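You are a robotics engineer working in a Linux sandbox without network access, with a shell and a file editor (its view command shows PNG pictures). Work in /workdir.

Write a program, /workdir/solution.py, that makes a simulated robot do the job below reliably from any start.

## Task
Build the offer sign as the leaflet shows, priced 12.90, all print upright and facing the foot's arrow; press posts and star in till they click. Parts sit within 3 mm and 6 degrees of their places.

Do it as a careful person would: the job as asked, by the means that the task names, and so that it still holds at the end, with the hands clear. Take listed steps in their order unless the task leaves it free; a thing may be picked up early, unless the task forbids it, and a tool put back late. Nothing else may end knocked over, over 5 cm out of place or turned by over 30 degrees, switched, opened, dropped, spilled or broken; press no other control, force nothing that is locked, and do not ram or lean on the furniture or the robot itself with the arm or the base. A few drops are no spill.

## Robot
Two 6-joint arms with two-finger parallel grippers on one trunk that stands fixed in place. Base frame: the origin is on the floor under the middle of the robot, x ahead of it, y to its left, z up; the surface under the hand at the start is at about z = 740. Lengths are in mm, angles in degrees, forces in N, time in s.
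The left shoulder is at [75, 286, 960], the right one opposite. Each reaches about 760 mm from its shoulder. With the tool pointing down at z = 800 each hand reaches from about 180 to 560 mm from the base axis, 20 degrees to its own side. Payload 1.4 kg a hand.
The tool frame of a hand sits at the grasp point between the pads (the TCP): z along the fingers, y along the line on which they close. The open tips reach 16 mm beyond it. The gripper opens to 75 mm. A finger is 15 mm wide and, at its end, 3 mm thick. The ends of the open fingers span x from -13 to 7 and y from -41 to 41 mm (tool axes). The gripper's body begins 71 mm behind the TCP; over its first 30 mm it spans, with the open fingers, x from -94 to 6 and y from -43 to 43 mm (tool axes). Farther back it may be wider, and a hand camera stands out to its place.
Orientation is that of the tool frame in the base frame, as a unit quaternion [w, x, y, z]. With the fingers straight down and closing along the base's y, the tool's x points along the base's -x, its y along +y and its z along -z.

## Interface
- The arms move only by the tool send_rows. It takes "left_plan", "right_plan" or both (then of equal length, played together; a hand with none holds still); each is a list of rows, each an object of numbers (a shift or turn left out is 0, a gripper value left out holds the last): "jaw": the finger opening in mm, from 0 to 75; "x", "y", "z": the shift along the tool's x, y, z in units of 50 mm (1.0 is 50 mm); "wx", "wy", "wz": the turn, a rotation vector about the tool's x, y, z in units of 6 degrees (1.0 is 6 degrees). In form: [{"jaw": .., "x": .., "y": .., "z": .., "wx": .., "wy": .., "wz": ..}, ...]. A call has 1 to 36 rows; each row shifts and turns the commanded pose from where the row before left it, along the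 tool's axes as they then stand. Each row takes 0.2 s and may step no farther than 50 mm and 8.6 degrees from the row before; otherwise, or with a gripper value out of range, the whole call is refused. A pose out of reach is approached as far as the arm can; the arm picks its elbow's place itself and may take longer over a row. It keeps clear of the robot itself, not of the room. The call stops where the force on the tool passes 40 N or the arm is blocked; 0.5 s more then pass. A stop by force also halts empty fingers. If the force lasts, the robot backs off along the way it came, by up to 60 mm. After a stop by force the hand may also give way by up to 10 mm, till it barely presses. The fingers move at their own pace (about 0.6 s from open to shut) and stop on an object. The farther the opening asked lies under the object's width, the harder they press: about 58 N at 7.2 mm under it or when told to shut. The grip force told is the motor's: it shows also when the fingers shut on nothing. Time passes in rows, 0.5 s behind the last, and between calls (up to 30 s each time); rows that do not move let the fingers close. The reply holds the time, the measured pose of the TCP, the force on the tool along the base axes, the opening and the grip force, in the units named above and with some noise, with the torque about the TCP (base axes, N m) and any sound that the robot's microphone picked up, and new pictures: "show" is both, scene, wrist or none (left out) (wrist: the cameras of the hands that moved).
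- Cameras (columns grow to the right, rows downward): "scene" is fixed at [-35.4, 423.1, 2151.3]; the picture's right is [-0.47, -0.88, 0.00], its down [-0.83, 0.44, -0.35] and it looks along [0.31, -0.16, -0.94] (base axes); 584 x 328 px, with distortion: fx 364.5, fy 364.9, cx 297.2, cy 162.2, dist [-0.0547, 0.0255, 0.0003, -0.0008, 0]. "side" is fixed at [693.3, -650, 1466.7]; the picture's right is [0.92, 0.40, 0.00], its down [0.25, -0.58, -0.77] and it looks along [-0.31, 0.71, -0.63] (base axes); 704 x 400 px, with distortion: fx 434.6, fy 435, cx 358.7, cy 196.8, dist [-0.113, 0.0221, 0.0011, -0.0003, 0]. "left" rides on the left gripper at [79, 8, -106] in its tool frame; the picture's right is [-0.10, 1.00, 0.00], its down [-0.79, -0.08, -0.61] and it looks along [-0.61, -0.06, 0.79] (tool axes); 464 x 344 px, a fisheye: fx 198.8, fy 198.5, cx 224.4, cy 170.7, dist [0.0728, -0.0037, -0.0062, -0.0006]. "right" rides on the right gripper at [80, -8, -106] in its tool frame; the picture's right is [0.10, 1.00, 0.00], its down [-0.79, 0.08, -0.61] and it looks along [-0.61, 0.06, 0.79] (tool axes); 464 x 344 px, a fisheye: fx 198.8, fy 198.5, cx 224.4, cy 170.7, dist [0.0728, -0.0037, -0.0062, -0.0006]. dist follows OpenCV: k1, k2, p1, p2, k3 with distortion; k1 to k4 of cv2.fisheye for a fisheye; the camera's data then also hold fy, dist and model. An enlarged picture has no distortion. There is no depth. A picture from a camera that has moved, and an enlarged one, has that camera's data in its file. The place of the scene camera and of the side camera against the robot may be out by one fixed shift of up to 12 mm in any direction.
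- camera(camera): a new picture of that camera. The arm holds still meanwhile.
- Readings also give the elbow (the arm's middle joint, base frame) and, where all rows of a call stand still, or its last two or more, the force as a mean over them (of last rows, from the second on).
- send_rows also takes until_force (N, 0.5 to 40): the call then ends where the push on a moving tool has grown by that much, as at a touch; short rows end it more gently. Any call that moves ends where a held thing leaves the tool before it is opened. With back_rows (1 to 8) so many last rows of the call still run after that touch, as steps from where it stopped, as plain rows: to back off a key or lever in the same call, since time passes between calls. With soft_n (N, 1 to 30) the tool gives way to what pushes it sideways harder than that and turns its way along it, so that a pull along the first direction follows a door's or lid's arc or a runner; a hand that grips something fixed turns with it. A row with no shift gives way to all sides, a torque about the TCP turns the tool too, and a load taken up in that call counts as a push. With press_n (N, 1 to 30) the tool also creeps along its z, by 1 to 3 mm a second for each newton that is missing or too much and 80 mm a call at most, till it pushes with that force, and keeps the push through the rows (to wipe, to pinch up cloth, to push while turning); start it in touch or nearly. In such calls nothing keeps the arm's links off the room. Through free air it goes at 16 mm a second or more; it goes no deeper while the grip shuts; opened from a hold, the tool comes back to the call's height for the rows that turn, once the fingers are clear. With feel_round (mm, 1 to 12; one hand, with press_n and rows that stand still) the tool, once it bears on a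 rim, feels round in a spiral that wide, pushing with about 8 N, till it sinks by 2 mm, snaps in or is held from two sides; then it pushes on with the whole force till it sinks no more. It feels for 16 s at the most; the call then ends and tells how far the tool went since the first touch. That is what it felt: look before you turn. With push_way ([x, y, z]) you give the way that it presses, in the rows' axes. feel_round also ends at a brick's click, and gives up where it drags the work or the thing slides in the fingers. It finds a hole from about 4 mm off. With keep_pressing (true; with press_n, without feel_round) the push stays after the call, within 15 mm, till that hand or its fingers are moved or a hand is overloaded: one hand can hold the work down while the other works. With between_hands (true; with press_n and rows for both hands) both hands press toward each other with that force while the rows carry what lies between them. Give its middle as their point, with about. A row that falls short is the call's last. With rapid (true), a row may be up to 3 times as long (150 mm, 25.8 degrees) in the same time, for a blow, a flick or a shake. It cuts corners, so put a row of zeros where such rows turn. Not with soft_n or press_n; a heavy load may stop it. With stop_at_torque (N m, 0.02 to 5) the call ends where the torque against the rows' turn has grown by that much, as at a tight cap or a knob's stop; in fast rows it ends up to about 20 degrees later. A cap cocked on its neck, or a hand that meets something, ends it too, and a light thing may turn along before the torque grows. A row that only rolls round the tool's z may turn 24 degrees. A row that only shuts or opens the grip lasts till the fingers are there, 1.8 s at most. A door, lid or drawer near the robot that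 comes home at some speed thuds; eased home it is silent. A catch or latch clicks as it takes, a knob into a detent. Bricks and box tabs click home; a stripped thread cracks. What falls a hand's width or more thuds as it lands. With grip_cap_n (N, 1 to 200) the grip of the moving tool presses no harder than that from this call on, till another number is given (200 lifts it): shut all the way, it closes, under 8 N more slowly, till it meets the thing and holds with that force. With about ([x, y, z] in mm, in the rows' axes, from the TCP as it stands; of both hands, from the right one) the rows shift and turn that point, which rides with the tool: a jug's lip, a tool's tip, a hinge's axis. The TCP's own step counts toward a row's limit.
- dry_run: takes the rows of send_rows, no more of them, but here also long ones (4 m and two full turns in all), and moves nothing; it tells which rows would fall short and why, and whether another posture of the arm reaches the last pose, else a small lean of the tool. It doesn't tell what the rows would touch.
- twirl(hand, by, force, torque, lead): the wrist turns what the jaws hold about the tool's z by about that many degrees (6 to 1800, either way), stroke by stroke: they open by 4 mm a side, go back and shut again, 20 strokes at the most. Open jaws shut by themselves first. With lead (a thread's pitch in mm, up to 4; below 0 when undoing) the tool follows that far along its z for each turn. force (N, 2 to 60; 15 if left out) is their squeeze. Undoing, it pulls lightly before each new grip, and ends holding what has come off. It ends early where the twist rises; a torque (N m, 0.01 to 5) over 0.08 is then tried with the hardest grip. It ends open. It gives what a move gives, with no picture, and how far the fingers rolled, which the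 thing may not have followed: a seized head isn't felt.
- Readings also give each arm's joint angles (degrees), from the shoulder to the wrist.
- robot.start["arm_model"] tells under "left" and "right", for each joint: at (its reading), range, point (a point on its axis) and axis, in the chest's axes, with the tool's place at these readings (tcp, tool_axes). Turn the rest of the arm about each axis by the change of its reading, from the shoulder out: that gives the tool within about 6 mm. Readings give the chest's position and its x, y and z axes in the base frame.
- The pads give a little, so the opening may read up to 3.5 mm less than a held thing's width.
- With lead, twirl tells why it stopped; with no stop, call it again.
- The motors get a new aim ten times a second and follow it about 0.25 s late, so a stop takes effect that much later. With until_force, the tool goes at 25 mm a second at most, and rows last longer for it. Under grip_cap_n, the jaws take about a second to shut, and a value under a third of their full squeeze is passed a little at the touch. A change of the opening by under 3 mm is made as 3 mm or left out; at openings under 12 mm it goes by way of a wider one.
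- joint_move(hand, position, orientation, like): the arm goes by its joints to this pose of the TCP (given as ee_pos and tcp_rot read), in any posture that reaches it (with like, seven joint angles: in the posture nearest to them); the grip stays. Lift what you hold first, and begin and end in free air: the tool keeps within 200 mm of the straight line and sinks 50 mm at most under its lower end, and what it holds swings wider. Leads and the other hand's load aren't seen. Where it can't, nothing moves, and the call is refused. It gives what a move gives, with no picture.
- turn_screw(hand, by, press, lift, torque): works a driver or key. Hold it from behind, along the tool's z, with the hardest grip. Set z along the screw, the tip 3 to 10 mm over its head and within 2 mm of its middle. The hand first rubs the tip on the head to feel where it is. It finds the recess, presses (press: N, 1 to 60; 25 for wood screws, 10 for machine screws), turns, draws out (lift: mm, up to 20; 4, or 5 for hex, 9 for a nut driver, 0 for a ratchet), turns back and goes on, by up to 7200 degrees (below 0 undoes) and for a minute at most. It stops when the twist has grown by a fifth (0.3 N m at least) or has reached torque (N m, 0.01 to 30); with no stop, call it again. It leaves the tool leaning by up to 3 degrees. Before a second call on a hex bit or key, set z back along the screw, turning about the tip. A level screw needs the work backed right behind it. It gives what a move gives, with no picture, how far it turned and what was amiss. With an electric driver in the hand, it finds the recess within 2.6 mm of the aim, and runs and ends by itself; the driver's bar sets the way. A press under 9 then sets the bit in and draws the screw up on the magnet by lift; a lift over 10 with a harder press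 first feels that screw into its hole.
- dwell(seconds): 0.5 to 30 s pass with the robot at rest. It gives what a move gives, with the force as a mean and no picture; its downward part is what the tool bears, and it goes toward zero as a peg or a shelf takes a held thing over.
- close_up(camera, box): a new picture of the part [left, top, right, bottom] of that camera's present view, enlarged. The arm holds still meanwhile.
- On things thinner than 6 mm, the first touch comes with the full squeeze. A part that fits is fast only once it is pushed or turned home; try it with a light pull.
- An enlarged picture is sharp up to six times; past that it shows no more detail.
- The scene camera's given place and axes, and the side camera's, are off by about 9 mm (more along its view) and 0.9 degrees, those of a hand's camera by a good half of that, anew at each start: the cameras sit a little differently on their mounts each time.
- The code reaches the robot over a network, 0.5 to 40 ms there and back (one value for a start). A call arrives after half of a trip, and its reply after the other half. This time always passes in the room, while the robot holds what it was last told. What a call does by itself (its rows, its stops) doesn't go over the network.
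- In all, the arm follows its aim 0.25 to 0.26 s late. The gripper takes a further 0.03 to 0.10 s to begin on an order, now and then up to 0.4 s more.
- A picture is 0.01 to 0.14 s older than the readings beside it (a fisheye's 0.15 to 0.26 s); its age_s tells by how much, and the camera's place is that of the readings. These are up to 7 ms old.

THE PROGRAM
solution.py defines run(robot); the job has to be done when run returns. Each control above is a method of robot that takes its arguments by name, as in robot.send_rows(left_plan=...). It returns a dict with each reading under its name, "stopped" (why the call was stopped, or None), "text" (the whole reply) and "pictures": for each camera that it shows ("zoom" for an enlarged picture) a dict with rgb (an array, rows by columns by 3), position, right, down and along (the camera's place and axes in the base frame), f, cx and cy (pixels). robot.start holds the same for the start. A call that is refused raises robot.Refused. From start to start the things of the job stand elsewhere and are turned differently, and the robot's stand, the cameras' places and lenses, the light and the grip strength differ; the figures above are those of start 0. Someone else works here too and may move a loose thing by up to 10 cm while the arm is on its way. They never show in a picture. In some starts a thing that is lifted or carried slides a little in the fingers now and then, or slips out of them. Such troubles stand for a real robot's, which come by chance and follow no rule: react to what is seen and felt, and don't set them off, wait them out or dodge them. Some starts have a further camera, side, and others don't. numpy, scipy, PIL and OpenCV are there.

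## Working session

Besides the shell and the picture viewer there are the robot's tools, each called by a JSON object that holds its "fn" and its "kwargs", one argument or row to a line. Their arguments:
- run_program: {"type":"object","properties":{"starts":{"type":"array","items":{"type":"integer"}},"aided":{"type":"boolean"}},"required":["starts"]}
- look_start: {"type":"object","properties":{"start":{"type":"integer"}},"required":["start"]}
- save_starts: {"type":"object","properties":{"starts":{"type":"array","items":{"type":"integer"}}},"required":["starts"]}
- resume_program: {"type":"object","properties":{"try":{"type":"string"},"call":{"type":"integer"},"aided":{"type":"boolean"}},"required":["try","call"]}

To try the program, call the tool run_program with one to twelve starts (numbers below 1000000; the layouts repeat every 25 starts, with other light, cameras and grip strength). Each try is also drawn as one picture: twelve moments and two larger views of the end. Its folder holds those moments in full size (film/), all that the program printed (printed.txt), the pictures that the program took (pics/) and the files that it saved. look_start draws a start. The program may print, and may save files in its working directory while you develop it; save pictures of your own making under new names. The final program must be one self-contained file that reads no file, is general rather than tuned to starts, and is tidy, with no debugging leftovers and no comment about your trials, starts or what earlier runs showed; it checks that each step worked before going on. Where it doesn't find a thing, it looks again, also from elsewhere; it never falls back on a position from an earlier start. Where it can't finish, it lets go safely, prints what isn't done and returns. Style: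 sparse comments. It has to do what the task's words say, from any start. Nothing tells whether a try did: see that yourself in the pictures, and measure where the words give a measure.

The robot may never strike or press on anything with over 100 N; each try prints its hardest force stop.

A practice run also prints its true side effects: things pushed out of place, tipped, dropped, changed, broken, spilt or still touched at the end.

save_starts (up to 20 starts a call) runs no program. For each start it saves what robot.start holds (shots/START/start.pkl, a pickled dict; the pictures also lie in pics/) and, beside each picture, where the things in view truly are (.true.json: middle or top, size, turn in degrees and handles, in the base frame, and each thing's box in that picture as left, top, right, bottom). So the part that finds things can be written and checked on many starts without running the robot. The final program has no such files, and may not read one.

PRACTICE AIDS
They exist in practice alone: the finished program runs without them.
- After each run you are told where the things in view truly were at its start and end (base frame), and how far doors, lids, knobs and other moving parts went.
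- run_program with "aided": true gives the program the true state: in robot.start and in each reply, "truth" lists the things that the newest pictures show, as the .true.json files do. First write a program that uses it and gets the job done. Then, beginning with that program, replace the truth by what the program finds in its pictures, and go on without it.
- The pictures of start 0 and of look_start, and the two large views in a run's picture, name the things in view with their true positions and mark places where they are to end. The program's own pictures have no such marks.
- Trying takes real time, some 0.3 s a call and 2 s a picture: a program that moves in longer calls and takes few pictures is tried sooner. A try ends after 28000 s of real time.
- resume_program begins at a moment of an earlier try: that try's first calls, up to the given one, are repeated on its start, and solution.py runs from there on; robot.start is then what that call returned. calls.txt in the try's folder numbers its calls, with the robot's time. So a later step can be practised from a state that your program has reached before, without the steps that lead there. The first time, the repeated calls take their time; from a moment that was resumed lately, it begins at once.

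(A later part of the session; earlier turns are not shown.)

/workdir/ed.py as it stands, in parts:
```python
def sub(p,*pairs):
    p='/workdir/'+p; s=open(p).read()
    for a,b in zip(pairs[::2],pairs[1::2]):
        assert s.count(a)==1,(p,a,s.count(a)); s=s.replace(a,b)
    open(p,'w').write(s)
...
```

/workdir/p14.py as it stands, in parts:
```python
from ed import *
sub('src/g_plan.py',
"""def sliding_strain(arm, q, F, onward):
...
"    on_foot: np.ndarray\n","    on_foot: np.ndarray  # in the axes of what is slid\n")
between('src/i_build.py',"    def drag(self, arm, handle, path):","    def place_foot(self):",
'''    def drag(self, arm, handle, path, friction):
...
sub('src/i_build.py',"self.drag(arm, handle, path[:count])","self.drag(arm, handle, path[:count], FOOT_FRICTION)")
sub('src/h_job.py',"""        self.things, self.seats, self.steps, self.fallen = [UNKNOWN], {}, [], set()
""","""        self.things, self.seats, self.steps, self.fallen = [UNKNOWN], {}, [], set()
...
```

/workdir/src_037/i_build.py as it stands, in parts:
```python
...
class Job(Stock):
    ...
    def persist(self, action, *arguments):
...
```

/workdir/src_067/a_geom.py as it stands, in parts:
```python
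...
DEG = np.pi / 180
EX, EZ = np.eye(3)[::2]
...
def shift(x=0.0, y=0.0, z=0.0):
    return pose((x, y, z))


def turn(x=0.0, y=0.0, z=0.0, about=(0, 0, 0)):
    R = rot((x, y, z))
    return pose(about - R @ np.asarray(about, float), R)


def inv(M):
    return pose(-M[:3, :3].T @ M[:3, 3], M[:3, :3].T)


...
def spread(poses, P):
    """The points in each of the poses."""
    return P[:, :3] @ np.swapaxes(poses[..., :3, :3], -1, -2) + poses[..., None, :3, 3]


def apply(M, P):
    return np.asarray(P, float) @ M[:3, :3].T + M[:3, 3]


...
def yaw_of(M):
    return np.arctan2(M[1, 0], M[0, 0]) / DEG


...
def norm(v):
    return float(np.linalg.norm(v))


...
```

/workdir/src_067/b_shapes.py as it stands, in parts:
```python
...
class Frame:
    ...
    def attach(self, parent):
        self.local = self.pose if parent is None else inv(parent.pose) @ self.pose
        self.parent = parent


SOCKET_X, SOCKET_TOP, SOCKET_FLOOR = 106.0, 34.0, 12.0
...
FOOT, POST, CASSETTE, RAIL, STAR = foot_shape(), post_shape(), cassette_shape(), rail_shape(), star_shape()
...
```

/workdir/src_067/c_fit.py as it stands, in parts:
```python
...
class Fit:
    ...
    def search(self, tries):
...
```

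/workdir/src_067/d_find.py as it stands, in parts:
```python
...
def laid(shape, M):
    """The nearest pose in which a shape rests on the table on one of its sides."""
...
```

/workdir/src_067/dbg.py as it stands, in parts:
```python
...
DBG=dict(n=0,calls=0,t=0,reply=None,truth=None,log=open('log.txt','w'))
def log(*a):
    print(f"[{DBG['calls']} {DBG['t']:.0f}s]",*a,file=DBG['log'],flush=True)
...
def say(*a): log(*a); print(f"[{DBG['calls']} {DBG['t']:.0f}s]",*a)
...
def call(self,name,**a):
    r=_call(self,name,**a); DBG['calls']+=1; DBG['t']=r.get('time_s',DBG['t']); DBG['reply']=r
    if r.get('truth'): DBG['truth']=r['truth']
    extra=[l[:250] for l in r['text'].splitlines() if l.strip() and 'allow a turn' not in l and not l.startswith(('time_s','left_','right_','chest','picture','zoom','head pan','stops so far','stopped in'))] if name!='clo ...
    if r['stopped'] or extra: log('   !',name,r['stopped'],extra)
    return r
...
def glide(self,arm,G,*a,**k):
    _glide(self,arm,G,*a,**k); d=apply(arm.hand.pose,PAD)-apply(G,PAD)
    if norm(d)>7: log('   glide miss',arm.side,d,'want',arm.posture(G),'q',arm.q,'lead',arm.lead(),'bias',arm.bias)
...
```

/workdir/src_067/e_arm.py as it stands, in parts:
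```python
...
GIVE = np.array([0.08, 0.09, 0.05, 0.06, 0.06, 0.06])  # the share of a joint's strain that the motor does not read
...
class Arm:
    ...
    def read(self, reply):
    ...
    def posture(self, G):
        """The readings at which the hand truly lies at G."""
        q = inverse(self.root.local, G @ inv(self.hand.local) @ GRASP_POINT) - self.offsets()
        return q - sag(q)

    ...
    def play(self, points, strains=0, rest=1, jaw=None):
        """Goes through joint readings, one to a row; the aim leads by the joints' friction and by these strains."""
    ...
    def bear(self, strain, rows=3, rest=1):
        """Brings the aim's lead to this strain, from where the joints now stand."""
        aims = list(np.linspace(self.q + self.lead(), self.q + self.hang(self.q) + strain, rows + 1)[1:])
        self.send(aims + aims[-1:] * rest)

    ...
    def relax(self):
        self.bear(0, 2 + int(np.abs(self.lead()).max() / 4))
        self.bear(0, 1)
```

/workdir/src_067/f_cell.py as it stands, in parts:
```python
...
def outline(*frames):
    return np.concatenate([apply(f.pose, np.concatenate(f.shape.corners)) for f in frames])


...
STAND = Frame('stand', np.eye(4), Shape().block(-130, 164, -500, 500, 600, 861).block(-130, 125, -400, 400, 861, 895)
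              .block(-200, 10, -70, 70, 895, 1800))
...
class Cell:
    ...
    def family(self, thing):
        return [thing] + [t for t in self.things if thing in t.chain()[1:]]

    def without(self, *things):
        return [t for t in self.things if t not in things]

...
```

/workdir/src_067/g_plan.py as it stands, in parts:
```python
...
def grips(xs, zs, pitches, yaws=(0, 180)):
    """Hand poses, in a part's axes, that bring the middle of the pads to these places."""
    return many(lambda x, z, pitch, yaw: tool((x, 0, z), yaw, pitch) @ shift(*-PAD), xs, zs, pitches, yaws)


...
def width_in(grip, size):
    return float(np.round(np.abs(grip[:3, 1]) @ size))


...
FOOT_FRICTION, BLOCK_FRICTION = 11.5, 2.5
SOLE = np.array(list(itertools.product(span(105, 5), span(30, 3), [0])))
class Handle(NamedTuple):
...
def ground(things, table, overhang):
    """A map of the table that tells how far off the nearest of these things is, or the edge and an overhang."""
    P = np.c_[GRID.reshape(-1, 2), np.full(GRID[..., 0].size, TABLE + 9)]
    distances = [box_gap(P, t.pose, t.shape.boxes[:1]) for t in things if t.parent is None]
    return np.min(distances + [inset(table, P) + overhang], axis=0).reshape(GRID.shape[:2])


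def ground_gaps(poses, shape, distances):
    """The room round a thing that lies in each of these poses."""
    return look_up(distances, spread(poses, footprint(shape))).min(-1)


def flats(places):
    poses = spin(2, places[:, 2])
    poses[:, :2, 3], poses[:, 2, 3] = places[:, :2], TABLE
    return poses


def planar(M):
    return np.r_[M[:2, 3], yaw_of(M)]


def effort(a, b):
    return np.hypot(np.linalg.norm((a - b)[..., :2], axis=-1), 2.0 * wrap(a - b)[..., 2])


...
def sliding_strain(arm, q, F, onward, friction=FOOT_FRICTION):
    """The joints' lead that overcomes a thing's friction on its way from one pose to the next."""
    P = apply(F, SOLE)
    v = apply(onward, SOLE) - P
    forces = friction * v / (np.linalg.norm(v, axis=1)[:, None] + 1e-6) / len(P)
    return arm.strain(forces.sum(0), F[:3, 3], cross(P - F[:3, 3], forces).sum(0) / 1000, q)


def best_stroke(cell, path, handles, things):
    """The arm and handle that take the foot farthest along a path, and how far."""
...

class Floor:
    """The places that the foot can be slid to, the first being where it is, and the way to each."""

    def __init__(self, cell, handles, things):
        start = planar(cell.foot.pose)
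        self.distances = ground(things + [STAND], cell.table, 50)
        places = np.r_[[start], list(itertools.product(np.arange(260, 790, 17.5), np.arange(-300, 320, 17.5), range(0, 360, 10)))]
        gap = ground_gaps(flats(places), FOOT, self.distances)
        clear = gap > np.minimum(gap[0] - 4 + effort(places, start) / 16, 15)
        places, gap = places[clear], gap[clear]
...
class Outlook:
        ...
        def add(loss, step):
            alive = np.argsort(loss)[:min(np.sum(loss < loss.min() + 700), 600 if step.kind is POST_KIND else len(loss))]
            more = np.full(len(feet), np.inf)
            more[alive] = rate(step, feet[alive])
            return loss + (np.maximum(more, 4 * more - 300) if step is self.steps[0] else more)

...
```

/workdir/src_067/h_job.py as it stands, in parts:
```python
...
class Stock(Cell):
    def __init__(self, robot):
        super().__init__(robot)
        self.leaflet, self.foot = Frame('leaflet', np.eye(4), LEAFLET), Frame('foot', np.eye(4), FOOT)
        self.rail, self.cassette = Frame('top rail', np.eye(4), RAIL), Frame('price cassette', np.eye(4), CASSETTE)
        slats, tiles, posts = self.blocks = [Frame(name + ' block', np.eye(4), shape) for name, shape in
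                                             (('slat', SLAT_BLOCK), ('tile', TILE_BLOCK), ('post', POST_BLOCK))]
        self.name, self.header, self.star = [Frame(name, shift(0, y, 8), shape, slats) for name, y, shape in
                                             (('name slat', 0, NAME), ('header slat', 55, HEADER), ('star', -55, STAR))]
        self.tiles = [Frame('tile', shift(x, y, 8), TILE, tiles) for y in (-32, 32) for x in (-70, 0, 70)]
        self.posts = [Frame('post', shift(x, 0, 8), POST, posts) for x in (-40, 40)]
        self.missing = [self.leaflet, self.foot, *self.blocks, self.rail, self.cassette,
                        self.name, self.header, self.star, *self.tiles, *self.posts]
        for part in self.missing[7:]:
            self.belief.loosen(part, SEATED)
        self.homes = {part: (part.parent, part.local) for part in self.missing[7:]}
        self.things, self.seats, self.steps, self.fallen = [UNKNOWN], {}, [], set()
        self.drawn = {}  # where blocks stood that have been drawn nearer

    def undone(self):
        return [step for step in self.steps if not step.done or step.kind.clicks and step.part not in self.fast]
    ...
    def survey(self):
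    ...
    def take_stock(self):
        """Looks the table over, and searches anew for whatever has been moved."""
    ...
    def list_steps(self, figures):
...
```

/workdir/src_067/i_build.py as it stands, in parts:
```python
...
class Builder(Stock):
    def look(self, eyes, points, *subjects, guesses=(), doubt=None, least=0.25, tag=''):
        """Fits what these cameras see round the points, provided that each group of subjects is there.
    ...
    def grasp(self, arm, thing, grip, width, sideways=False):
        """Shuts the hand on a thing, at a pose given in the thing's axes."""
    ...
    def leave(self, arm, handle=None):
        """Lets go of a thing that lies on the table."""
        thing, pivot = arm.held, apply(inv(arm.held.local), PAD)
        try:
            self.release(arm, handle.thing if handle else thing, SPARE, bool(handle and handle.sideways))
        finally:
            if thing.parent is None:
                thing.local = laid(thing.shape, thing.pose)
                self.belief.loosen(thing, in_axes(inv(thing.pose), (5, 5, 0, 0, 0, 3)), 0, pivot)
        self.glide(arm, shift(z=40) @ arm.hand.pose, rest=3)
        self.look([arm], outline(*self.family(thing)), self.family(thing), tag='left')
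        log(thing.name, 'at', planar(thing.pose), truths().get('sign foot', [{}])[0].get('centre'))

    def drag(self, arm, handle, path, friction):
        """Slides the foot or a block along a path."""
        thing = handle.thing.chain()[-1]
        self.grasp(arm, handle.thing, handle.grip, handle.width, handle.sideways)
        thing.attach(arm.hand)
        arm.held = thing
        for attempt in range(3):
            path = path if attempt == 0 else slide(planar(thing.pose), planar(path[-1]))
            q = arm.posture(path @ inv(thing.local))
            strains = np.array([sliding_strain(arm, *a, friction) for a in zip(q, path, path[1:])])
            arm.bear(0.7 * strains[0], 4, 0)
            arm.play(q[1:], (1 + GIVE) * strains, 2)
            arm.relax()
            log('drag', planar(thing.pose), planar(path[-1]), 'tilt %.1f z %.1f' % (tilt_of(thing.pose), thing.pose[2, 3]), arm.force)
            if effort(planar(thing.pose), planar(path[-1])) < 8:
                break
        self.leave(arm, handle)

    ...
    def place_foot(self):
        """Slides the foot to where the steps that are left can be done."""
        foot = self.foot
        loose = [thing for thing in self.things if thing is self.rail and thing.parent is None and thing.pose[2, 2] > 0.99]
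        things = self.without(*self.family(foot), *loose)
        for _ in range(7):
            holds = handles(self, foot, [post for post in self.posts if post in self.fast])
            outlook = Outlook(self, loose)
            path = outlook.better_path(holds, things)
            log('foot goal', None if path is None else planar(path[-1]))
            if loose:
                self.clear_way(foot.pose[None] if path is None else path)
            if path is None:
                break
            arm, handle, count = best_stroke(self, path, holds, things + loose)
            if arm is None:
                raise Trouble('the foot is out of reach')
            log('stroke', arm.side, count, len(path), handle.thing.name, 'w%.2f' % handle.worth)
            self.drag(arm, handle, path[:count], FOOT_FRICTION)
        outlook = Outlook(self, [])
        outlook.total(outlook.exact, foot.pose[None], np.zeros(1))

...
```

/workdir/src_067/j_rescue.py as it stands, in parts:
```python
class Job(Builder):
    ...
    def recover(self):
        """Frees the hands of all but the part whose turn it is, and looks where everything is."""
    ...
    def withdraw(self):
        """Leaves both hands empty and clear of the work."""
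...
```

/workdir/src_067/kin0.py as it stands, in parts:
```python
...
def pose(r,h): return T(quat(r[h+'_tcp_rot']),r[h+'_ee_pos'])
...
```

View /workdir/v/m.png

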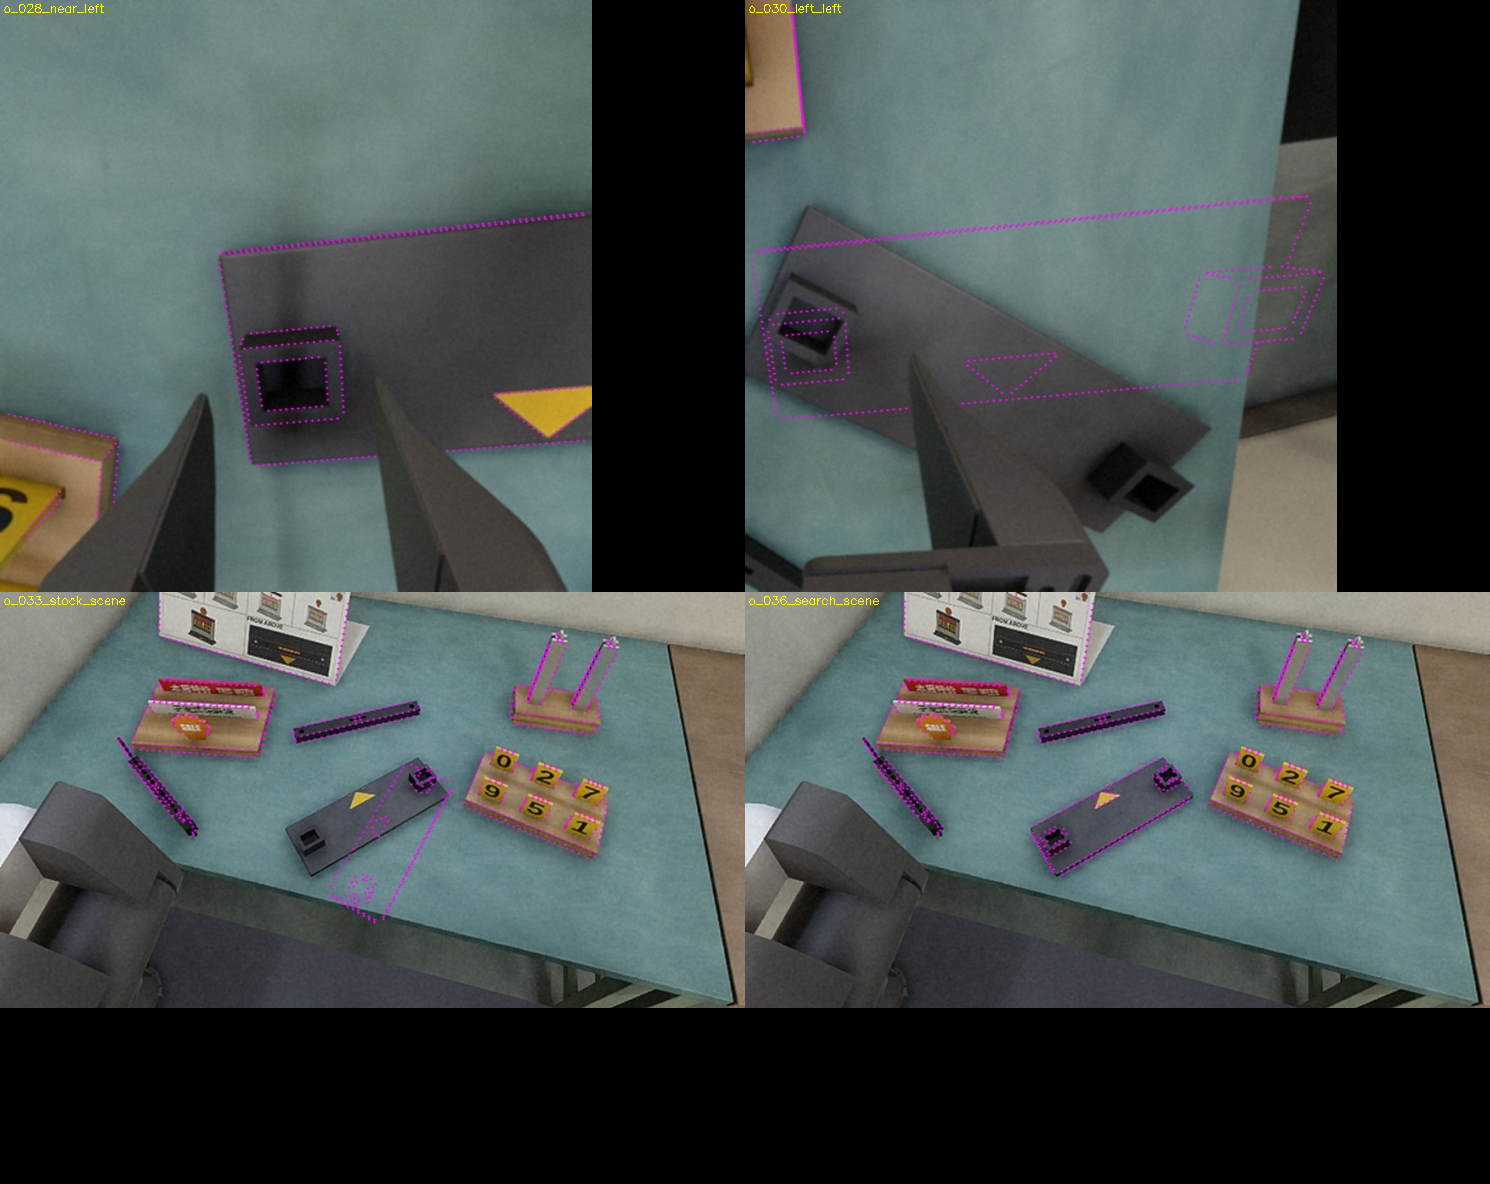

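```bash
cd /workdir && cat src/e_arm.py | sed -n 95,260p
```

```text
def read_pose(reply, side):
    w, x, y, z = reply[side + '_tcp_rot']
    return pose(reply[side + '_ee_pos'], Rotation.from_quat([x, y, z, w]).as_matrix())


def camera_pose(picture):
    axes = np.array([picture['right'], picture['down'], picture['along']], float).T
    return pose(picture['position'], Rotation.from_matrix(axes).as_matrix())


class Arm:
    """One arm: its readings, the chain of frames that tells where the hand truly is, and its motion."""

    def __init__(self, cell, side):
        self.cell, self.side, self.held, self.weight = cell, side, None, 0.0
        self.mirror = np.array([1, 1, 1, 1, 1, 1] if side == 'left' else [-1, 1, 1, 1, -1, -1])
        start, belief = cell.robot.start, cell.belief
        chest = pose(start['chest position'], np.array(start['chest axes'], float).T)
        self.base = chest @ shift(*start['arm_model'][side]['point'][0][:2])
        self.root, self.joints = Frame('root', self.base), []
        belief.loosen(self.root, (11, 5, 5, 0, 0, 0))
        for (offset, axis), doubt in zip(LINKS, JOINT_DOUBT):
            self.joints.append(Frame('joint', shift(*offset), parent=([self.root] + self.joints)[-1]))
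            belief.loosen(self.joints[-1], np.eye(6)[3 + axis] * doubt)
        self.hand = Frame('hand', GRASP_POINT, PALM, self.joints[-1])
        self.fingers = [Frame('finger', np.eye(4), shape, self.hand) for shape in FINGERS]
        self.body = [self.hand, *self.fingers] + [Frame('limb', np.eye(4), *limb) for limb in zip(LIMBS, self.joints[1:])]
        self.aim = read_pose(start, side)
        self.lens = start['pictures'][side]
        self.camera = Frame(side, inv(self.aim) @ camera_pose(self.lens), parent=self.hand)
        belief.loosen(self.camera, (4, 4, 4, 0.4, 0.4, 0.4))
        self.q, self.angles, self.bias, self.lost = np.zeros(6), np.zeros(6), np.zeros(6), True
        self.read(start)

    def read(self, reply):
        self.reading, self.opening = read_pose(reply, self.side), reply[self.side + '_gripper_width']
        self.force = np.array(reply[self.side + '_ft_force'])  # dev
        q = inverse(self.base, self.reading)
        travel = max(np.abs(q - self.q).max() - 0.25, 0)
        self.q = q
        angles = q + sag(q) - (0 if self.lost else GIVE * (self.lead() - self.bias))
        for joint, (_, axis), change in zip(self.joints, LINKS, angles - self.angles):
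            joint.local = joint.local @ spin(axis, change)
        self.angles = angles
        keep = np.exp(-travel / 20)
        self.hand.local = blend(GRASP_POINT, self.hand.local, keep)
        self.cell.belief.loosen(self.hand, PLAY * np.sqrt(1 - keep ** 2), keep)
        for finger, side in zip(self.fingers, (1, -1)):
            finger.local = shift(y=side * self.opening / 2)

    def offsets(self):
        return np.array([rotvec(joint.local[:3, :3] @ spin(axis, -angle)[:3, :3])[axis]
                         for joint, (_, axis), angle in zip(self.joints, LINKS, self.q + sag(self.q))])

    def links(self, q):
        poses = forward(self.root.local, q + sag(q) + self.offsets())
        return poses[:6] + [poses[5] @ self.hand.local]

    def posture(self, G):
        """The readings at which the hand truly lies at G."""
        q = inverse(self.root.local, G @ inv(self.hand.local) @ GRASP_POINT) - self.offsets()
        return q - sag(q)

    def nearest(self, G):
        """The posture for a pose; where that is too far out, the hand leans outward about its tips."""
        q = self.posture(G)
        if stretch_room(q) < -1.5:
            axis = cross((G - self.base)[:3, 3], EZ)
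            q = self.posture(many(lambda lean: turn(*lean * axis / norm(axis), about=G[:3, 3]) @ G, np.arange(0, 20, 0.25)))
            q = q[np.argmax(np.minimum(stretch_room(q), -1.5))]
        return np.clip(q, LOW - 2, HIGH + 2)

    def balls(self, q, opening=None, load=None, shoulder=False):
        """Middles and radii of balls that fill the arm, and a load (shape, pose in the hand), in each posture."""
        groups = {**LINK_BEADS, 6: hand_beads(self.opening if opening is None else opening)}
        if shoulder:
            groups[1] = np.r_[SHOULDER, groups[1]]
        if load:
            balls = part_beads(load[0])
            groups[6] = np.r_[groups[6], np.c_[apply(load[1], balls[:, :3]), balls[:, 3]]]
        links = self.links(np.atleast_2d(q))
        middles = [spread(links[k], balls) for k, balls in groups.items()]
        return np.concatenate(middles, axis=1).astype(np.float32), np.concatenate([b[:, 3] for b in groups.values()])

    def load(self):
        return (self.held.shape, self.held.local) if self.held else None

    def lead(self):
        return inverse(self.base, self.aim) - self.q

    def strain(self, force, point, torque=(0, 0, 0), q=None):
        """How far the aim must lead each joint for the hand to exert a force at a point."""
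        links = self.links(self.q if q is None else q)
        return np.stack([(M[..., :3, axis] * (cross(point - M[..., :3, 3], np.asarray(force, float)) / 1000 + torque)).sum(-1)
                         for M, (_, axis) in zip(links, LINKS)], axis=-1) / STIFFNESS

    def hang(self, q):
        """How far the aim must lead for the arm and its load to rest in a posture."""
        if not self.weight:
            return self.bias
        middle = spread(self.links(q)[-1] @ self.held.local, self.held.shape.boxes[0][0][None])[..., 0, :]
        return self.bias + self.strain(self.weight * EZ, middle, q=q)

    def at_rest(self):
        return forward(self.base, np.clip(self.q + self.hang(self.q), LOW - 2, HIGH + 2))[-1]

    def resync(self):
        """Rows go on from the commanded pose; a joint move to where the hand is makes that pose known."""
        self.aim = self.at_rest()
        x, y, z, w = Rotation.from_matrix(self.aim[:3, :3]).as_quat()
        try:
            self.cell.call('joint_move', hand=self.side, position=self.aim[:3, 3].tolist(), orientation=[w, x, y, z])
        except self.cell.robot.Refused:
            self.aim = self.reading
        self.lost = False

    def send(self, aims, jaw=None):
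        """Plays joint aims, one to a row; the jaws move once the hand is under way."""
        if self.lost:
            self.resync()
        rows, units = [], np.array([50, 50, 50, 6, 6, 6])
        for goal in forward(self.base, np.clip(aims, LOW - [0, 0, 2.5, 2.5, 2.5, 2.5], HIGH + 2.5))[-1]:
            d = delta(self.aim, goal)
            for left in range(int(max(norm(d[:3]) / 48, norm(d[3:]) / 8.3)) + 1, 0, -1):
                d = np.round(delta(self.aim, goal) / left / units, 3)
                rows.append(dict(zip(('x', 'y', 'z', 'wx', 'wy', 'wz'), d.tolist())))
                self.aim = self.aim @ nudge(d * units)
        if jaw is not None:
            rows[(len(rows) - 1) // 3]['jaw'] = float(jaw)
        for k in range(0, len(rows), 36):
            reply = self.cell.call('send_rows', **{self.side + '_plan': rows[k:k + 36]})
            short = max(map(float, re.findall(r'short by ([\d.]+) mm', reply['text'])), default=0)
            self.lost = bool(reply['stopped']) or short > 0
            if self.lost:
                self.aim = self.at_rest()
            if reply['stopped'] or short > 15 or self.lost and k + 36 < len(rows) or 'the other arm' in reply['text']:
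                raise Trouble(f"the {self.side} arm was stopped: {reply['stopped'] or 'out of reach'}")

    def hold(self, rows=1, jaw=None):
        self.send([self.q + self.lead()] * rows, jaw)

    def play(self, points, strains=0, rest=1, jaw=None):
        """Goes through joint readings, one to a row; the aim leads by the joints' friction and by these strains."""
        leads = [np.clip(self.lead() - self.hang(self.q), -FRICTION, FRICTION)]
        for change in np.diff(points, axis=0, prepend=[self.q]):
            leads.append(np.clip(leads[-1] + 3 * change, -FRICTION, FRICTION))
        aims = list(points + self.hang(points) + leads[1:] + strains)
        self.send(aims + aims[-1:] * rest, jaw)
        return leads[-1]

    def follow(self, path, speed=32.0, rest=1, jaw=None, free=True):
        """Goes through joint readings, easing in and out; in free air it learns how far the joints hang."""
        Q = np.vstack([self.q, path])
        Q = np.concatenate([np.linspace(a, b, 2 + int(np.abs(b - a).max()))[k > 0:] for k, (a, b) in enumerate(zip(Q, Q[1:]))])
        tips = forward(self.base, Q)[-1][:, :3, 3]
        lengths = np.maximum(np.linalg.norm(np.diff(tips, axis=0), axis=1), 5 * np.abs(np.diff(Q, axis=0)).max(1))
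        way = np.r_[0, np.cumsum(lengths + 1e-6)]
        count = int(way[-1] / speed + np.sqrt(way[-1] / 12)) + 1
        pace = np.minimum(np.minimum(np.arange(count) + 1, count - np.arange(count)), 4)
        points = np.stack([np.interp(np.cumsum(pace) / pace.sum() * way[-1], way, Q[:, k]) for k in range(6)], axis=1)
        lead = self.play(points, 0, rest, jaw)
        moved = free * (np.abs(lead) > 0.99 * FRICTION) & (np.abs(Q[-1] - Q[0]) > 1.5)
        self.bias = np.clip(self.bias + np.clip(0.5 * (Q[-1] - self.q), -1, 1) * moved, -4, 4)
```

```bash
cd /workdir && cat > solution.py <<'EOF'
def run(robot):
    print(robot.start['text'])
EOF
```

```text
(no output)
```

{"fn": "resume_program", "kwargs": {
  "try": "runs/068_start338",
  "call": 102,
  "aided": true
}}

```text
start 338: the program ran to its end; ended at 218 s after 0 calls; force stops 0; side effects: sign foot is still touched; picture: runs/069_start338/film.png
truly, at the start (base frame, mm): sign foot middle [397.0, 151.0, 757.0], turned 97.0 degrees; name slat middle [518.0, 458.0, 769.0], turned -81.0 degrees; header slat middle [573.0, 467.0, 769.0], turned -81.0 degrees; price cassette middle [349.0, 459.0, 778.0], turned -121.0 degrees; figure nine tile middle [465.0, -74.0, 780.0], turned -103.0 degrees; figure one tile middle [435.0, -210.0, 780.0], turned -103.0 degrees; figure zero tile middle [528.0, -87.0, 780.0], turned -103.0 degrees; figure two tile middle [512.0, -156.0, 780.0], turned -103.0 degrees; top rail middle [537.0, 154.0, 749.0], turned -72.0 degrees; sign post middle [688.0, -214.0, 846.0], turned -87.0 degrees; sign post middle [684.0, -134.0, 846.0], turned -87.0 degrees; sale star middle [464.0, 449.0, 788.0], turned -81.0 degrees; figure five tile middle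 [450.0, -142.0, 780.0], turned -103.0 degrees; tile block middle [481.0, -149.0, 751.0], turned -103.0 degrees; figure seven tile middle [497.0, -224.0, 780.0], turned -103.0 degrees; slat block middle [518.0, 458.0, 750.0], turned -81.0 degrees
truly, at the end (base frame, mm): sign foot middle [400.0, 115.0, 757.0], turned 135.0 degrees; name slat middle [518.0, 458.0, 769.0], turned -81.0 degrees; header slat middle [573.0, 467.0, 769.0], turned -81.0 degrees; price cassette middle [349.0, 459.0, 778.0], turned -121.0 degrees; figure nine tile middle [465.0, -74.0, 780.0], turned -103.0 degrees; figure one tile middle [435.0, -210.0, 780.0], turned -103.0 degrees; figure zero tile middle [528.0, -87.0, 780.0], turned -103.0 degrees; figure two tile middle [512.0, -156.0, 780.0], turned -103.0 degrees; top rail middle [577.0, 179.0, 749.0], turned -60.0 degrees; sign post middle [688.0, -214.0, 846.0], turned -87.0 degrees; sign post middle [684.0, -134.0, 846.0], turned -87.0 degrees; sale star middle [464.0, 449.0, 788.0], turned -81.0 degrees; figure five tile middle [450.0, -142.0, 780.0], turned -103.0 degrees; tile block middle [481.0, -149.0, 751.0], turned -103.0 degrees; figure seven tile middle [497.0, -224.0, 780.0], turned -103.0 degrees; post block middle [686.0, -174.0, 757.0], turned -87.0 degrees
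time_s: 218.5
left_ee_pos: [476.4, 45.5, 771.0]
left_tcp_rot: [-0.087, -0.624, 0.773, -0.071]
left_ft_force: [1.0, -0.6, -1.1]
left_torque: [0.19, 0.84, -0.45]
left_gripper_width: 44.6
left_grasp_force: 51.3
left_joint angles: [22.1, 55.8, 0.0, 74.0, 47.9, 77.3, 100.1]
left_elbow: [281.1, 210.0, 1107.9]
right_ee_pos: [53.3, -469.5, 1095.2]
right_tcp_rot: [0.169, 0.696, 0.675, -0.176]
right_ft_force: [0.5, 0.2, 0.1]
right_torque: [-0.04, -0.03, -0.03]
right_gripper_width: 74.9
right_grasp_force: 0.1
right_joint angles: [-92.3, -30.6, 0.0, 100.6, 81.8, 89.8, -0.4]
right_elbow: [64.7, -185.9, 1187.1]
left joints allow a turn about the tool's z of: [220.0, -10.0]
chest position: [0.1, 0.0, 960.0]
chest axes: [[1.0, 0.0, -0.0001], [0.0, 1.0, 0.0], [0.0001, 0.0, 1.0]]
head pan, tilt: [13.5, 51.5]
```

```bash
cd /workdir && cat > ex/e10.py <<'EOF'
def run(robot):
    j=Job(robot); j.survey(); j.list_steps(dict(zip('1290',j.tiles))); j.take_stock()
    foot=j.foot
    for pitch,yaw in itertools.product((0,24,35,45,53),(0,90,180,270)):
        grip=grips([-SOCKET_X],[22.5],[pitch],[yaw])[0]
        h=Handle(foot,grip,grip,width_in(grip,(36,30,0)),False,1)
        def twisted(F,a): return np.array([F@turn(z=t,about=(-SOCKET_X,0,0)) for t in np.linspace(0,a,7)])
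        sign=1 if yaw_of(foot.pose)<108 else -1
        path=twisted(foot.pose,sign*20)
        arm,_,count=best_stroke(j,path,[h],j.without(foot))
        if count<len(path) or pitch==0 and yaw>=180: continue
        try:
            j.grasp(arm,foot,grip,h.width); foot.attach(arm.hand); arm.held=foot
            res=[]
            for cap in (200,42,34,27,21):
                r=j.call('send_rows',**{arm.side+'_plan':[{'jaw':0}]*2},grip_cap_n=cap)
                path=twisted(laid(FOOT,foot.pose),sign*20); sign=-sign
                q=arm.posture(path@inv(foot.local))
                strains=np.array([sliding_strain(arm,*a) for a in zip(q,path,path[1:])])
                arm.bear(0.7*strains[0],4,0); arm.play(q[1:],(1+GIVE)*strains,2)
                res.append('%.0fN:%.1f'%(DBG['reply'][arm.side+'_grasp_force'],arm.opening-h.width)); o=arm.opening-h.width
                arm.relax()
                if o>1.5: break
            say(pitch,yaw,arm.side,'w',h.width,*res)
            j.call('send_rows',**{arm.side+'_plan':[{}]},grip_cap_n=200)
            j.leave(arm,h)
        except Trouble as e:
            say('T',pitch,yaw,e)
            j.call('send_rows',**{arm.side+'_plan':[{}]},grip_cap_n=200)
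            for _ in range(2):
                try: j.recover(); break
                except Trouble: pass
    j.withdraw()
EOF
python3 mk.py src/dbg.py ex/e10.py; grep -n "SOCKET_TOP\|^FOOT\|SOCKET_X *[,=]" src/b_shapes.py | head
```

```text
75:SOCKET_X, SOCKET_TOP, SOCKET_FLOOR = 106.0, 34.0, 12.0
83:    for x in (-SOCKET_X, SOCKET_X):
84:        s.box(x - 17.9, x + 17.9, -14.95, 14.95, 12, SOCKET_TOP, 'dark').rect(x - 12.35, x + 12.35, -9.4, 9.4, SOCKET_TOP)
111:    return s.ring(SOCKET_X, 0, 18, 4.7).ring(-SOCKET_X, 0, 18, 4.7)
164:FOOT, POST, CASSETTE, RAIL, STAR = foot_shape(), post_shape(), cassette_shape(), rail_shape(), star_shape()
```

{"fn": "run_program", "kwargs": {
  "starts": [338],
  "aided": true
}}

```text
start 338: the program ran to its end; ended at 345 s after 238 calls; force stops 0; side effects: none; picture: runs/070_start338/film.png
truly, at the start (base frame, mm): sign foot middle [397.0, 151.0, 757.0], turned 97.0 degrees; name slat middle [518.0, 458.0, 769.0], turned -81.0 degrees; header slat middle [573.0, 467.0, 769.0], turned -81.0 degrees; price cassette middle [349.0, 459.0, 778.0], turned -121.0 degrees; figure nine tile middle [465.0, -74.0, 780.0], turned -103.0 degrees; figure one tile middle [435.0, -210.0, 780.0], turned -103.0 degrees; figure zero tile middle [528.0, -87.0, 780.0], turned -103.0 degrees; figure two tile middle [512.0, -156.0, 780.0], turned -103.0 degrees; top rail middle [537.0, 154.0, 749.0], turned -72.0 degrees; sign post middle [688.0, -214.0, 846.0], turned -87.0 degrees; sign post middle [684.0, -134.0, 846.0], turned -87.0 degrees; sale star middle [464.0, 449.0, 788.0], turned -81.0 degrees; figure five tile middle [450.0, -142.0, 780.0], turned -103.0 degrees; tile block middle [481.0, -149.0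, 751.0], turned -103.0 degrees; figure seven tile middle [497.0, -224.0, 780.0], turned -103.0 degrees; slat block middle [518.0, 458.0, 750.0], turned -81.0 degrees
truly, at the end (base frame, mm): sign foot middle [379.0, 154.0, 757.0], turned 106.0 degrees; name slat middle [518.0, 458.0, 769.0], turned -81.0 degrees; header slat middle [573.0, 467.0, 769.0], turned -81.0 degrees; price cassette middle [349.0, 459.0, 778.0], turned -121.0 degrees; figure nine tile middle [465.0, -74.0, 780.0], turned -103.0 degrees; figure one tile middle [435.0, -210.0, 780.0], turned -103.0 degrees; figure zero tile middle [528.0, -87.0, 780.0], turned -103.0 degrees; figure two tile middle [512.0, -156.0, 780.0], turned -103.0 degrees; top rail middle [537.0, 154.0, 749.0], turned -72.0 degrees; sign post middle [688.0, -214.0, 846.0], turned -87.0 degrees; sign post middle [684.0, -134.0, 846.0], turned -87.0 degrees; sale star middle [464.0, 449.0, 788.0], turned -81.0 degrees
[56 107s] 0 0 right w 30.0 51N:2.9
[79 133s] T 24 0 the right arm was stopped: stopped in row 9 (right hand): the arm was blocked; the commanded pose is now the measured one
[114 181s] 24 180 left w 30.0 51N:6.2
[137 209s] 24 270 left w 36.0 51N:3.4
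[159 238s] 35 180 left w 30.0 51N:3.1
[182 268s] 35 270 left w 36.0 51N:2.9
[204 297s] 45 180 left w 30.0 51N:2.2
[224 324s] 45 270 left w 36.0 51N:4.3
```

```bash
cd /workdir && cat > t31.py <<'EOF'
import re,glob,numpy as np
for f in sorted(glob.glob('runs/0[4-6]*_start*/log.txt')):
    L=open(f).read().splitlines(); out=[]; last=None; stroke=None
    for l in L:
        m=re.search(r'stroke (\w+) (\d+) (\d+) (\w+) w([\d.]+)',l)
        if m: stroke=m.groups()
        m=re.search(r'\] drag \[([^\]]*)\]',l)
        if m: last=np.array(m.group(1).split(),float)
        m=re.search(r'\] foot at \[([^\]]*)\]',l)
        if m and last is not None:
            d=np.array(m.group(1).split(),float)-last; out.append('%s%.0f'%(stroke[3][0] if stroke else '',(d[2]+180)%360-180)); last=None
        if 'TROUBLE the foot' in l: out.append('T')
    if out: print(f.split('/')[1].replace('start',''),' '.join(out),end=' | ')
EOF
python3 t31.py
```

```text
040_0 f-1 f-0 | 040_10 f0 | 040_2 f-14 f-0 | 040_3 f0 f1 f0 f1 f1 | 040_4 f0 | 040_6 T f-0 | 040_7 f-0 | 040_8 f0 | 042_28 f1 | 042_3 f0 | 042_30 f0 | 042_31 f-0 | 042_33 f0 | 042_34 f0 | 042_36 f1 | 042_37 f1 f0 T p-3 p-4 | 044_50 f0 f0 | 044_51 f-0 f0 | 044_54 f0 f-9 f-4 f-3 | 044_55 f1 | 044_56 f-0 | 044_57 f-1 | 044_59 T f0 | 044_61 f0 | 049_75 f-0 f0 | 049_76 f-1 f0 | 049_77 f0 | 049_78 T f1 | 049_79 f1 f-1 f-1 | 049_80 f0 | 049_81 f-0 | 049_82 f-0 | 049_83 f0 | 049_84 f-0 | 049_85 f1 | 049_86 f1 | 050_100 f0 f0 | 050_101 f-0 f0 | 050_102 T f0 | 050_103 f1 | 050_104 f0 | 050_105 f1 | 050_106 f-0 | 050_107 f-1 | 050_108 f-1 | 050_109 f0 | 050_110 f0 | 050_112 f1 f-0 T p-1 p-2 | 054_38 f-9 f-1 | 054_41 f-1 f-0 | 054_66 f1 | 054_91 f0 | 057_116 f1 | 057_128 f0 p-5 | 057_131 f-0 | 057_141 f-0 f-1 | 058_166 f0 | 058_191 f0 | 058_216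 f0 | 058_241 f0 T f-0 f-1 | 061_266 f0 | 061_275 f-0 f-0 | 061_277 T f-0 | 061_289 f0 | 064_313 T T T f-12 f-7 f-5 | 064_314 f-0 | 064_315 f1 | 064_316 f1 T f0 T | 064_317 T f1 | 064_318 f-1 | 064_319 f-2 f-0 | 064_320 f-0 | 064_321 f0 | 064_322 f0 f-0 | 064_323 f-0 | 064_324 f0 f-0 | 068_338 T T T T T T | 
```

```bash
cd /workdir && grep -n "^def \|^class " src/a_geom.py | tr '\n' ';' | cut -c1-2500; grep -n "def spread" -A5 src/a_geom.py; grep -n "def wrap" -A3 src/*.py; grep -n "def yaw_of" -A3 src/*.py;  grep -n "def turn" -A6 src/a_geom.py; grep -n "self.touched\|self.fast\b" src/f_cell.py | head
```

```text
17:class Trouble(Exception):;28:def rot(v):;32:def rotvec(R):;40:def pose(p=(0, 0, 0), R=None):;48:def shift(x=0.0, y=0.0, z=0.0):;52:def turn(x=0.0, y=0.0, z=0.0, about=(0, 0, 0)):;57:def inv(M):;61:def many(make, *values):;65:def spread(poses, P):;70:def apply(M, P):;74:def nudge(d):;78:def delta(A, B):;84:def blend(A, B, t):;88:def flat(x, y, yaw, z=TABLE):;92:def in_axes(R, sigmas):;97:def yaw_of(M):;101:def wrap(a):;105:def norm(v):;109:def cross(a, b):;113:def tool(p, yaw=0.0, pitch=0.0, roll=0.0):;
65:def spread(poses, P):
66-    """The points in each of the poses."""
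67-    return P[:, :3] @ np.swapaxes(poses[..., :3, :3], -1, -2) + poses[..., None, :3, 3]
68-
69-
70-def apply(M, P):
src/a_geom.py:101:def wrap(a):
src/a_geom.py-102-    return (a + 180) % 360 - 180
src/a_geom.py-103-
src/a_geom.py-104-
src/a_geom.py:97:def yaw_of(M):
src/a_geom.py-98-    return np.arctan2(M[1, 0], M[0, 0]) / DEG
src/a_geom.py-99-
src/a_geom.py-100-
52:def turn(x=0.0, y=0.0, z=0.0, about=(0, 0, 0)):
53-    R = rot((x, y, z))
54-    return pose(about - R @ np.asarray(about, float), R)
55-
56-
57-def inv(M):
58-    return pose(-M[:3, :3].T @ M[:3, 3], M[:3, :3].T)
89:        self.touched, self.fast = None, set()  # the thing last gripped, and the parts that have clicked in
103:            self.fast.discard(self.touched)
105:            self.fast.add(self.touched)
```

```bash
cd /workdir && python3 - <<'EOF'
from ed import *
sub('src/g_plan.py','''class Floor:
''','''def towed(path, end):
    """The foot's poses if only the socket at this end keeps to a path, and the other one trails."""
    tail, places = apply(path[0], (-end, 0, 0))[:2], []
    for lead in spread(path, end * EX[None])[:, 0, :2]:
        x, y = np.sign(end) * (lead - tail) / norm(lead - tail)
        tail = lead - 2 * end * np.array([x, y])
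        places.append(np.r_[(lead + tail) / 2, np.arctan2(y, x) / DEG])
    return flats(np.array(places))


def best_tow(cell, path, handles, things):
    """The arm, handle and poses that bring the foot nearest to a path's end with no twist on the handle, or None."""
    distances, options = ground(things + [STAND], cell.table, 50), []
    for end in (-SOCKET_X, SOCKET_X):
        poses = towed(path, end)
        gap = ground_gaps(poses, FOOT, distances)
        poses = poses[:np.argmin(np.r_[gap > min(gap[0] - 4, 8), False])]
        arm, handle, count = best_stroke(cell, poses, [h for h in handles if h.on_foot[0, 3] * end > 0], things)
        if arm:
            before, after = np.linalg.norm(spread(poses[[0, count - 1]], SOLE) - apply(path[-1], SOLE), axis=-1).mean(-1)
            options.append((before - after, arm, handle, poses[:count]))
    gain, *best = max(options, key=lambda option: option[0], default=(0,))
    log('== tow', [(round(o[0]), o[1].side, o[2].on_foot[0, 3].round(), len(o[3])) for o in options], 'of', len(path))
    return best if gain > 6 else None


class Floor:
''')
sub('src/h_job.py','''        self.drawn = {}  # where blocks stood that have been drawn nearer
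''','''        self.drawn = {}  # where blocks stood that have been drawn nearer
        self.lagged = set()  # things that have turned in the fingers as they were slid
''')
sub('src/i_build.py','''        self.glide(arm, shift(z=40) @ arm.hand.pose, rest=3)
        self.look([arm], outline(*self.family(thing)), self.family(thing), tag='left')
''','''        self.glide(arm, shift(z=40) @ arm.hand.pose, rest=3)
        before, guesses = thing.local, []
        self.look([arm], outline(*self.family(thing)), self.family(thing), guesses=guesses,
                  doubt=lambda: guesses.extend(before @ turn(z=lag, about=pivot) for lag in range(-40, 41, 10)), tag='left')
        if abs(yaw_of(inv(before) @ thing.local)) > 5:
            self.lagged.add(thing)
''','''            if effort(planar(thing.pose), planar(path[-1])) < 8:
''','''            if effort(planar(thing.pose), planar(path[-1])) < 8 or arm.opening > handle.width + 4:
''','''        for _ in range(7):
            holds =''','''        for _ in range(10):
            holds =''','''            self.drag(arm, handle, path[:count], FOOT_FRICTION)
''','''            tow = foot in self.lagged and best_tow(self, path, holds, things + loose)
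            self.drag(*(tow or (arm, handle, path[:count])), FOOT_FRICTION)
''','''arm.force)
            if effort''','''arm.force, 'open %.1f' % (arm.opening - handle.width))
            if effort''')
EOF
grep -n "self.leave(\|\.leave(" src/*.py; cat > ex/e11.py <<'EOF'
def run(robot):
    j=Job(robot); j.persist(j.survey); j.list_steps(j.persist(j.read_tiles)); j.persist(j.take_stock)
    if FORCE(j): j.lagged.add(j.foot)
    try:
        j.persist(j.place_foot); say('placed',planar(j.foot.pose))
    except Exception: say(traceback.format_exc()[-400:])
    j.withdraw()
def FORCE(j): return norm(j.foot.pose[:2,3]-(397,151))>15
EOF
python3 mk.py src/dbg.py ex/e11.py
```

```text
src/i_build.py:139:        self.leave(arm, handle)
src/i_build.py:233:        self.leave(way.arm)
src/j_rescue.py:223:            self.leave(arm)
```

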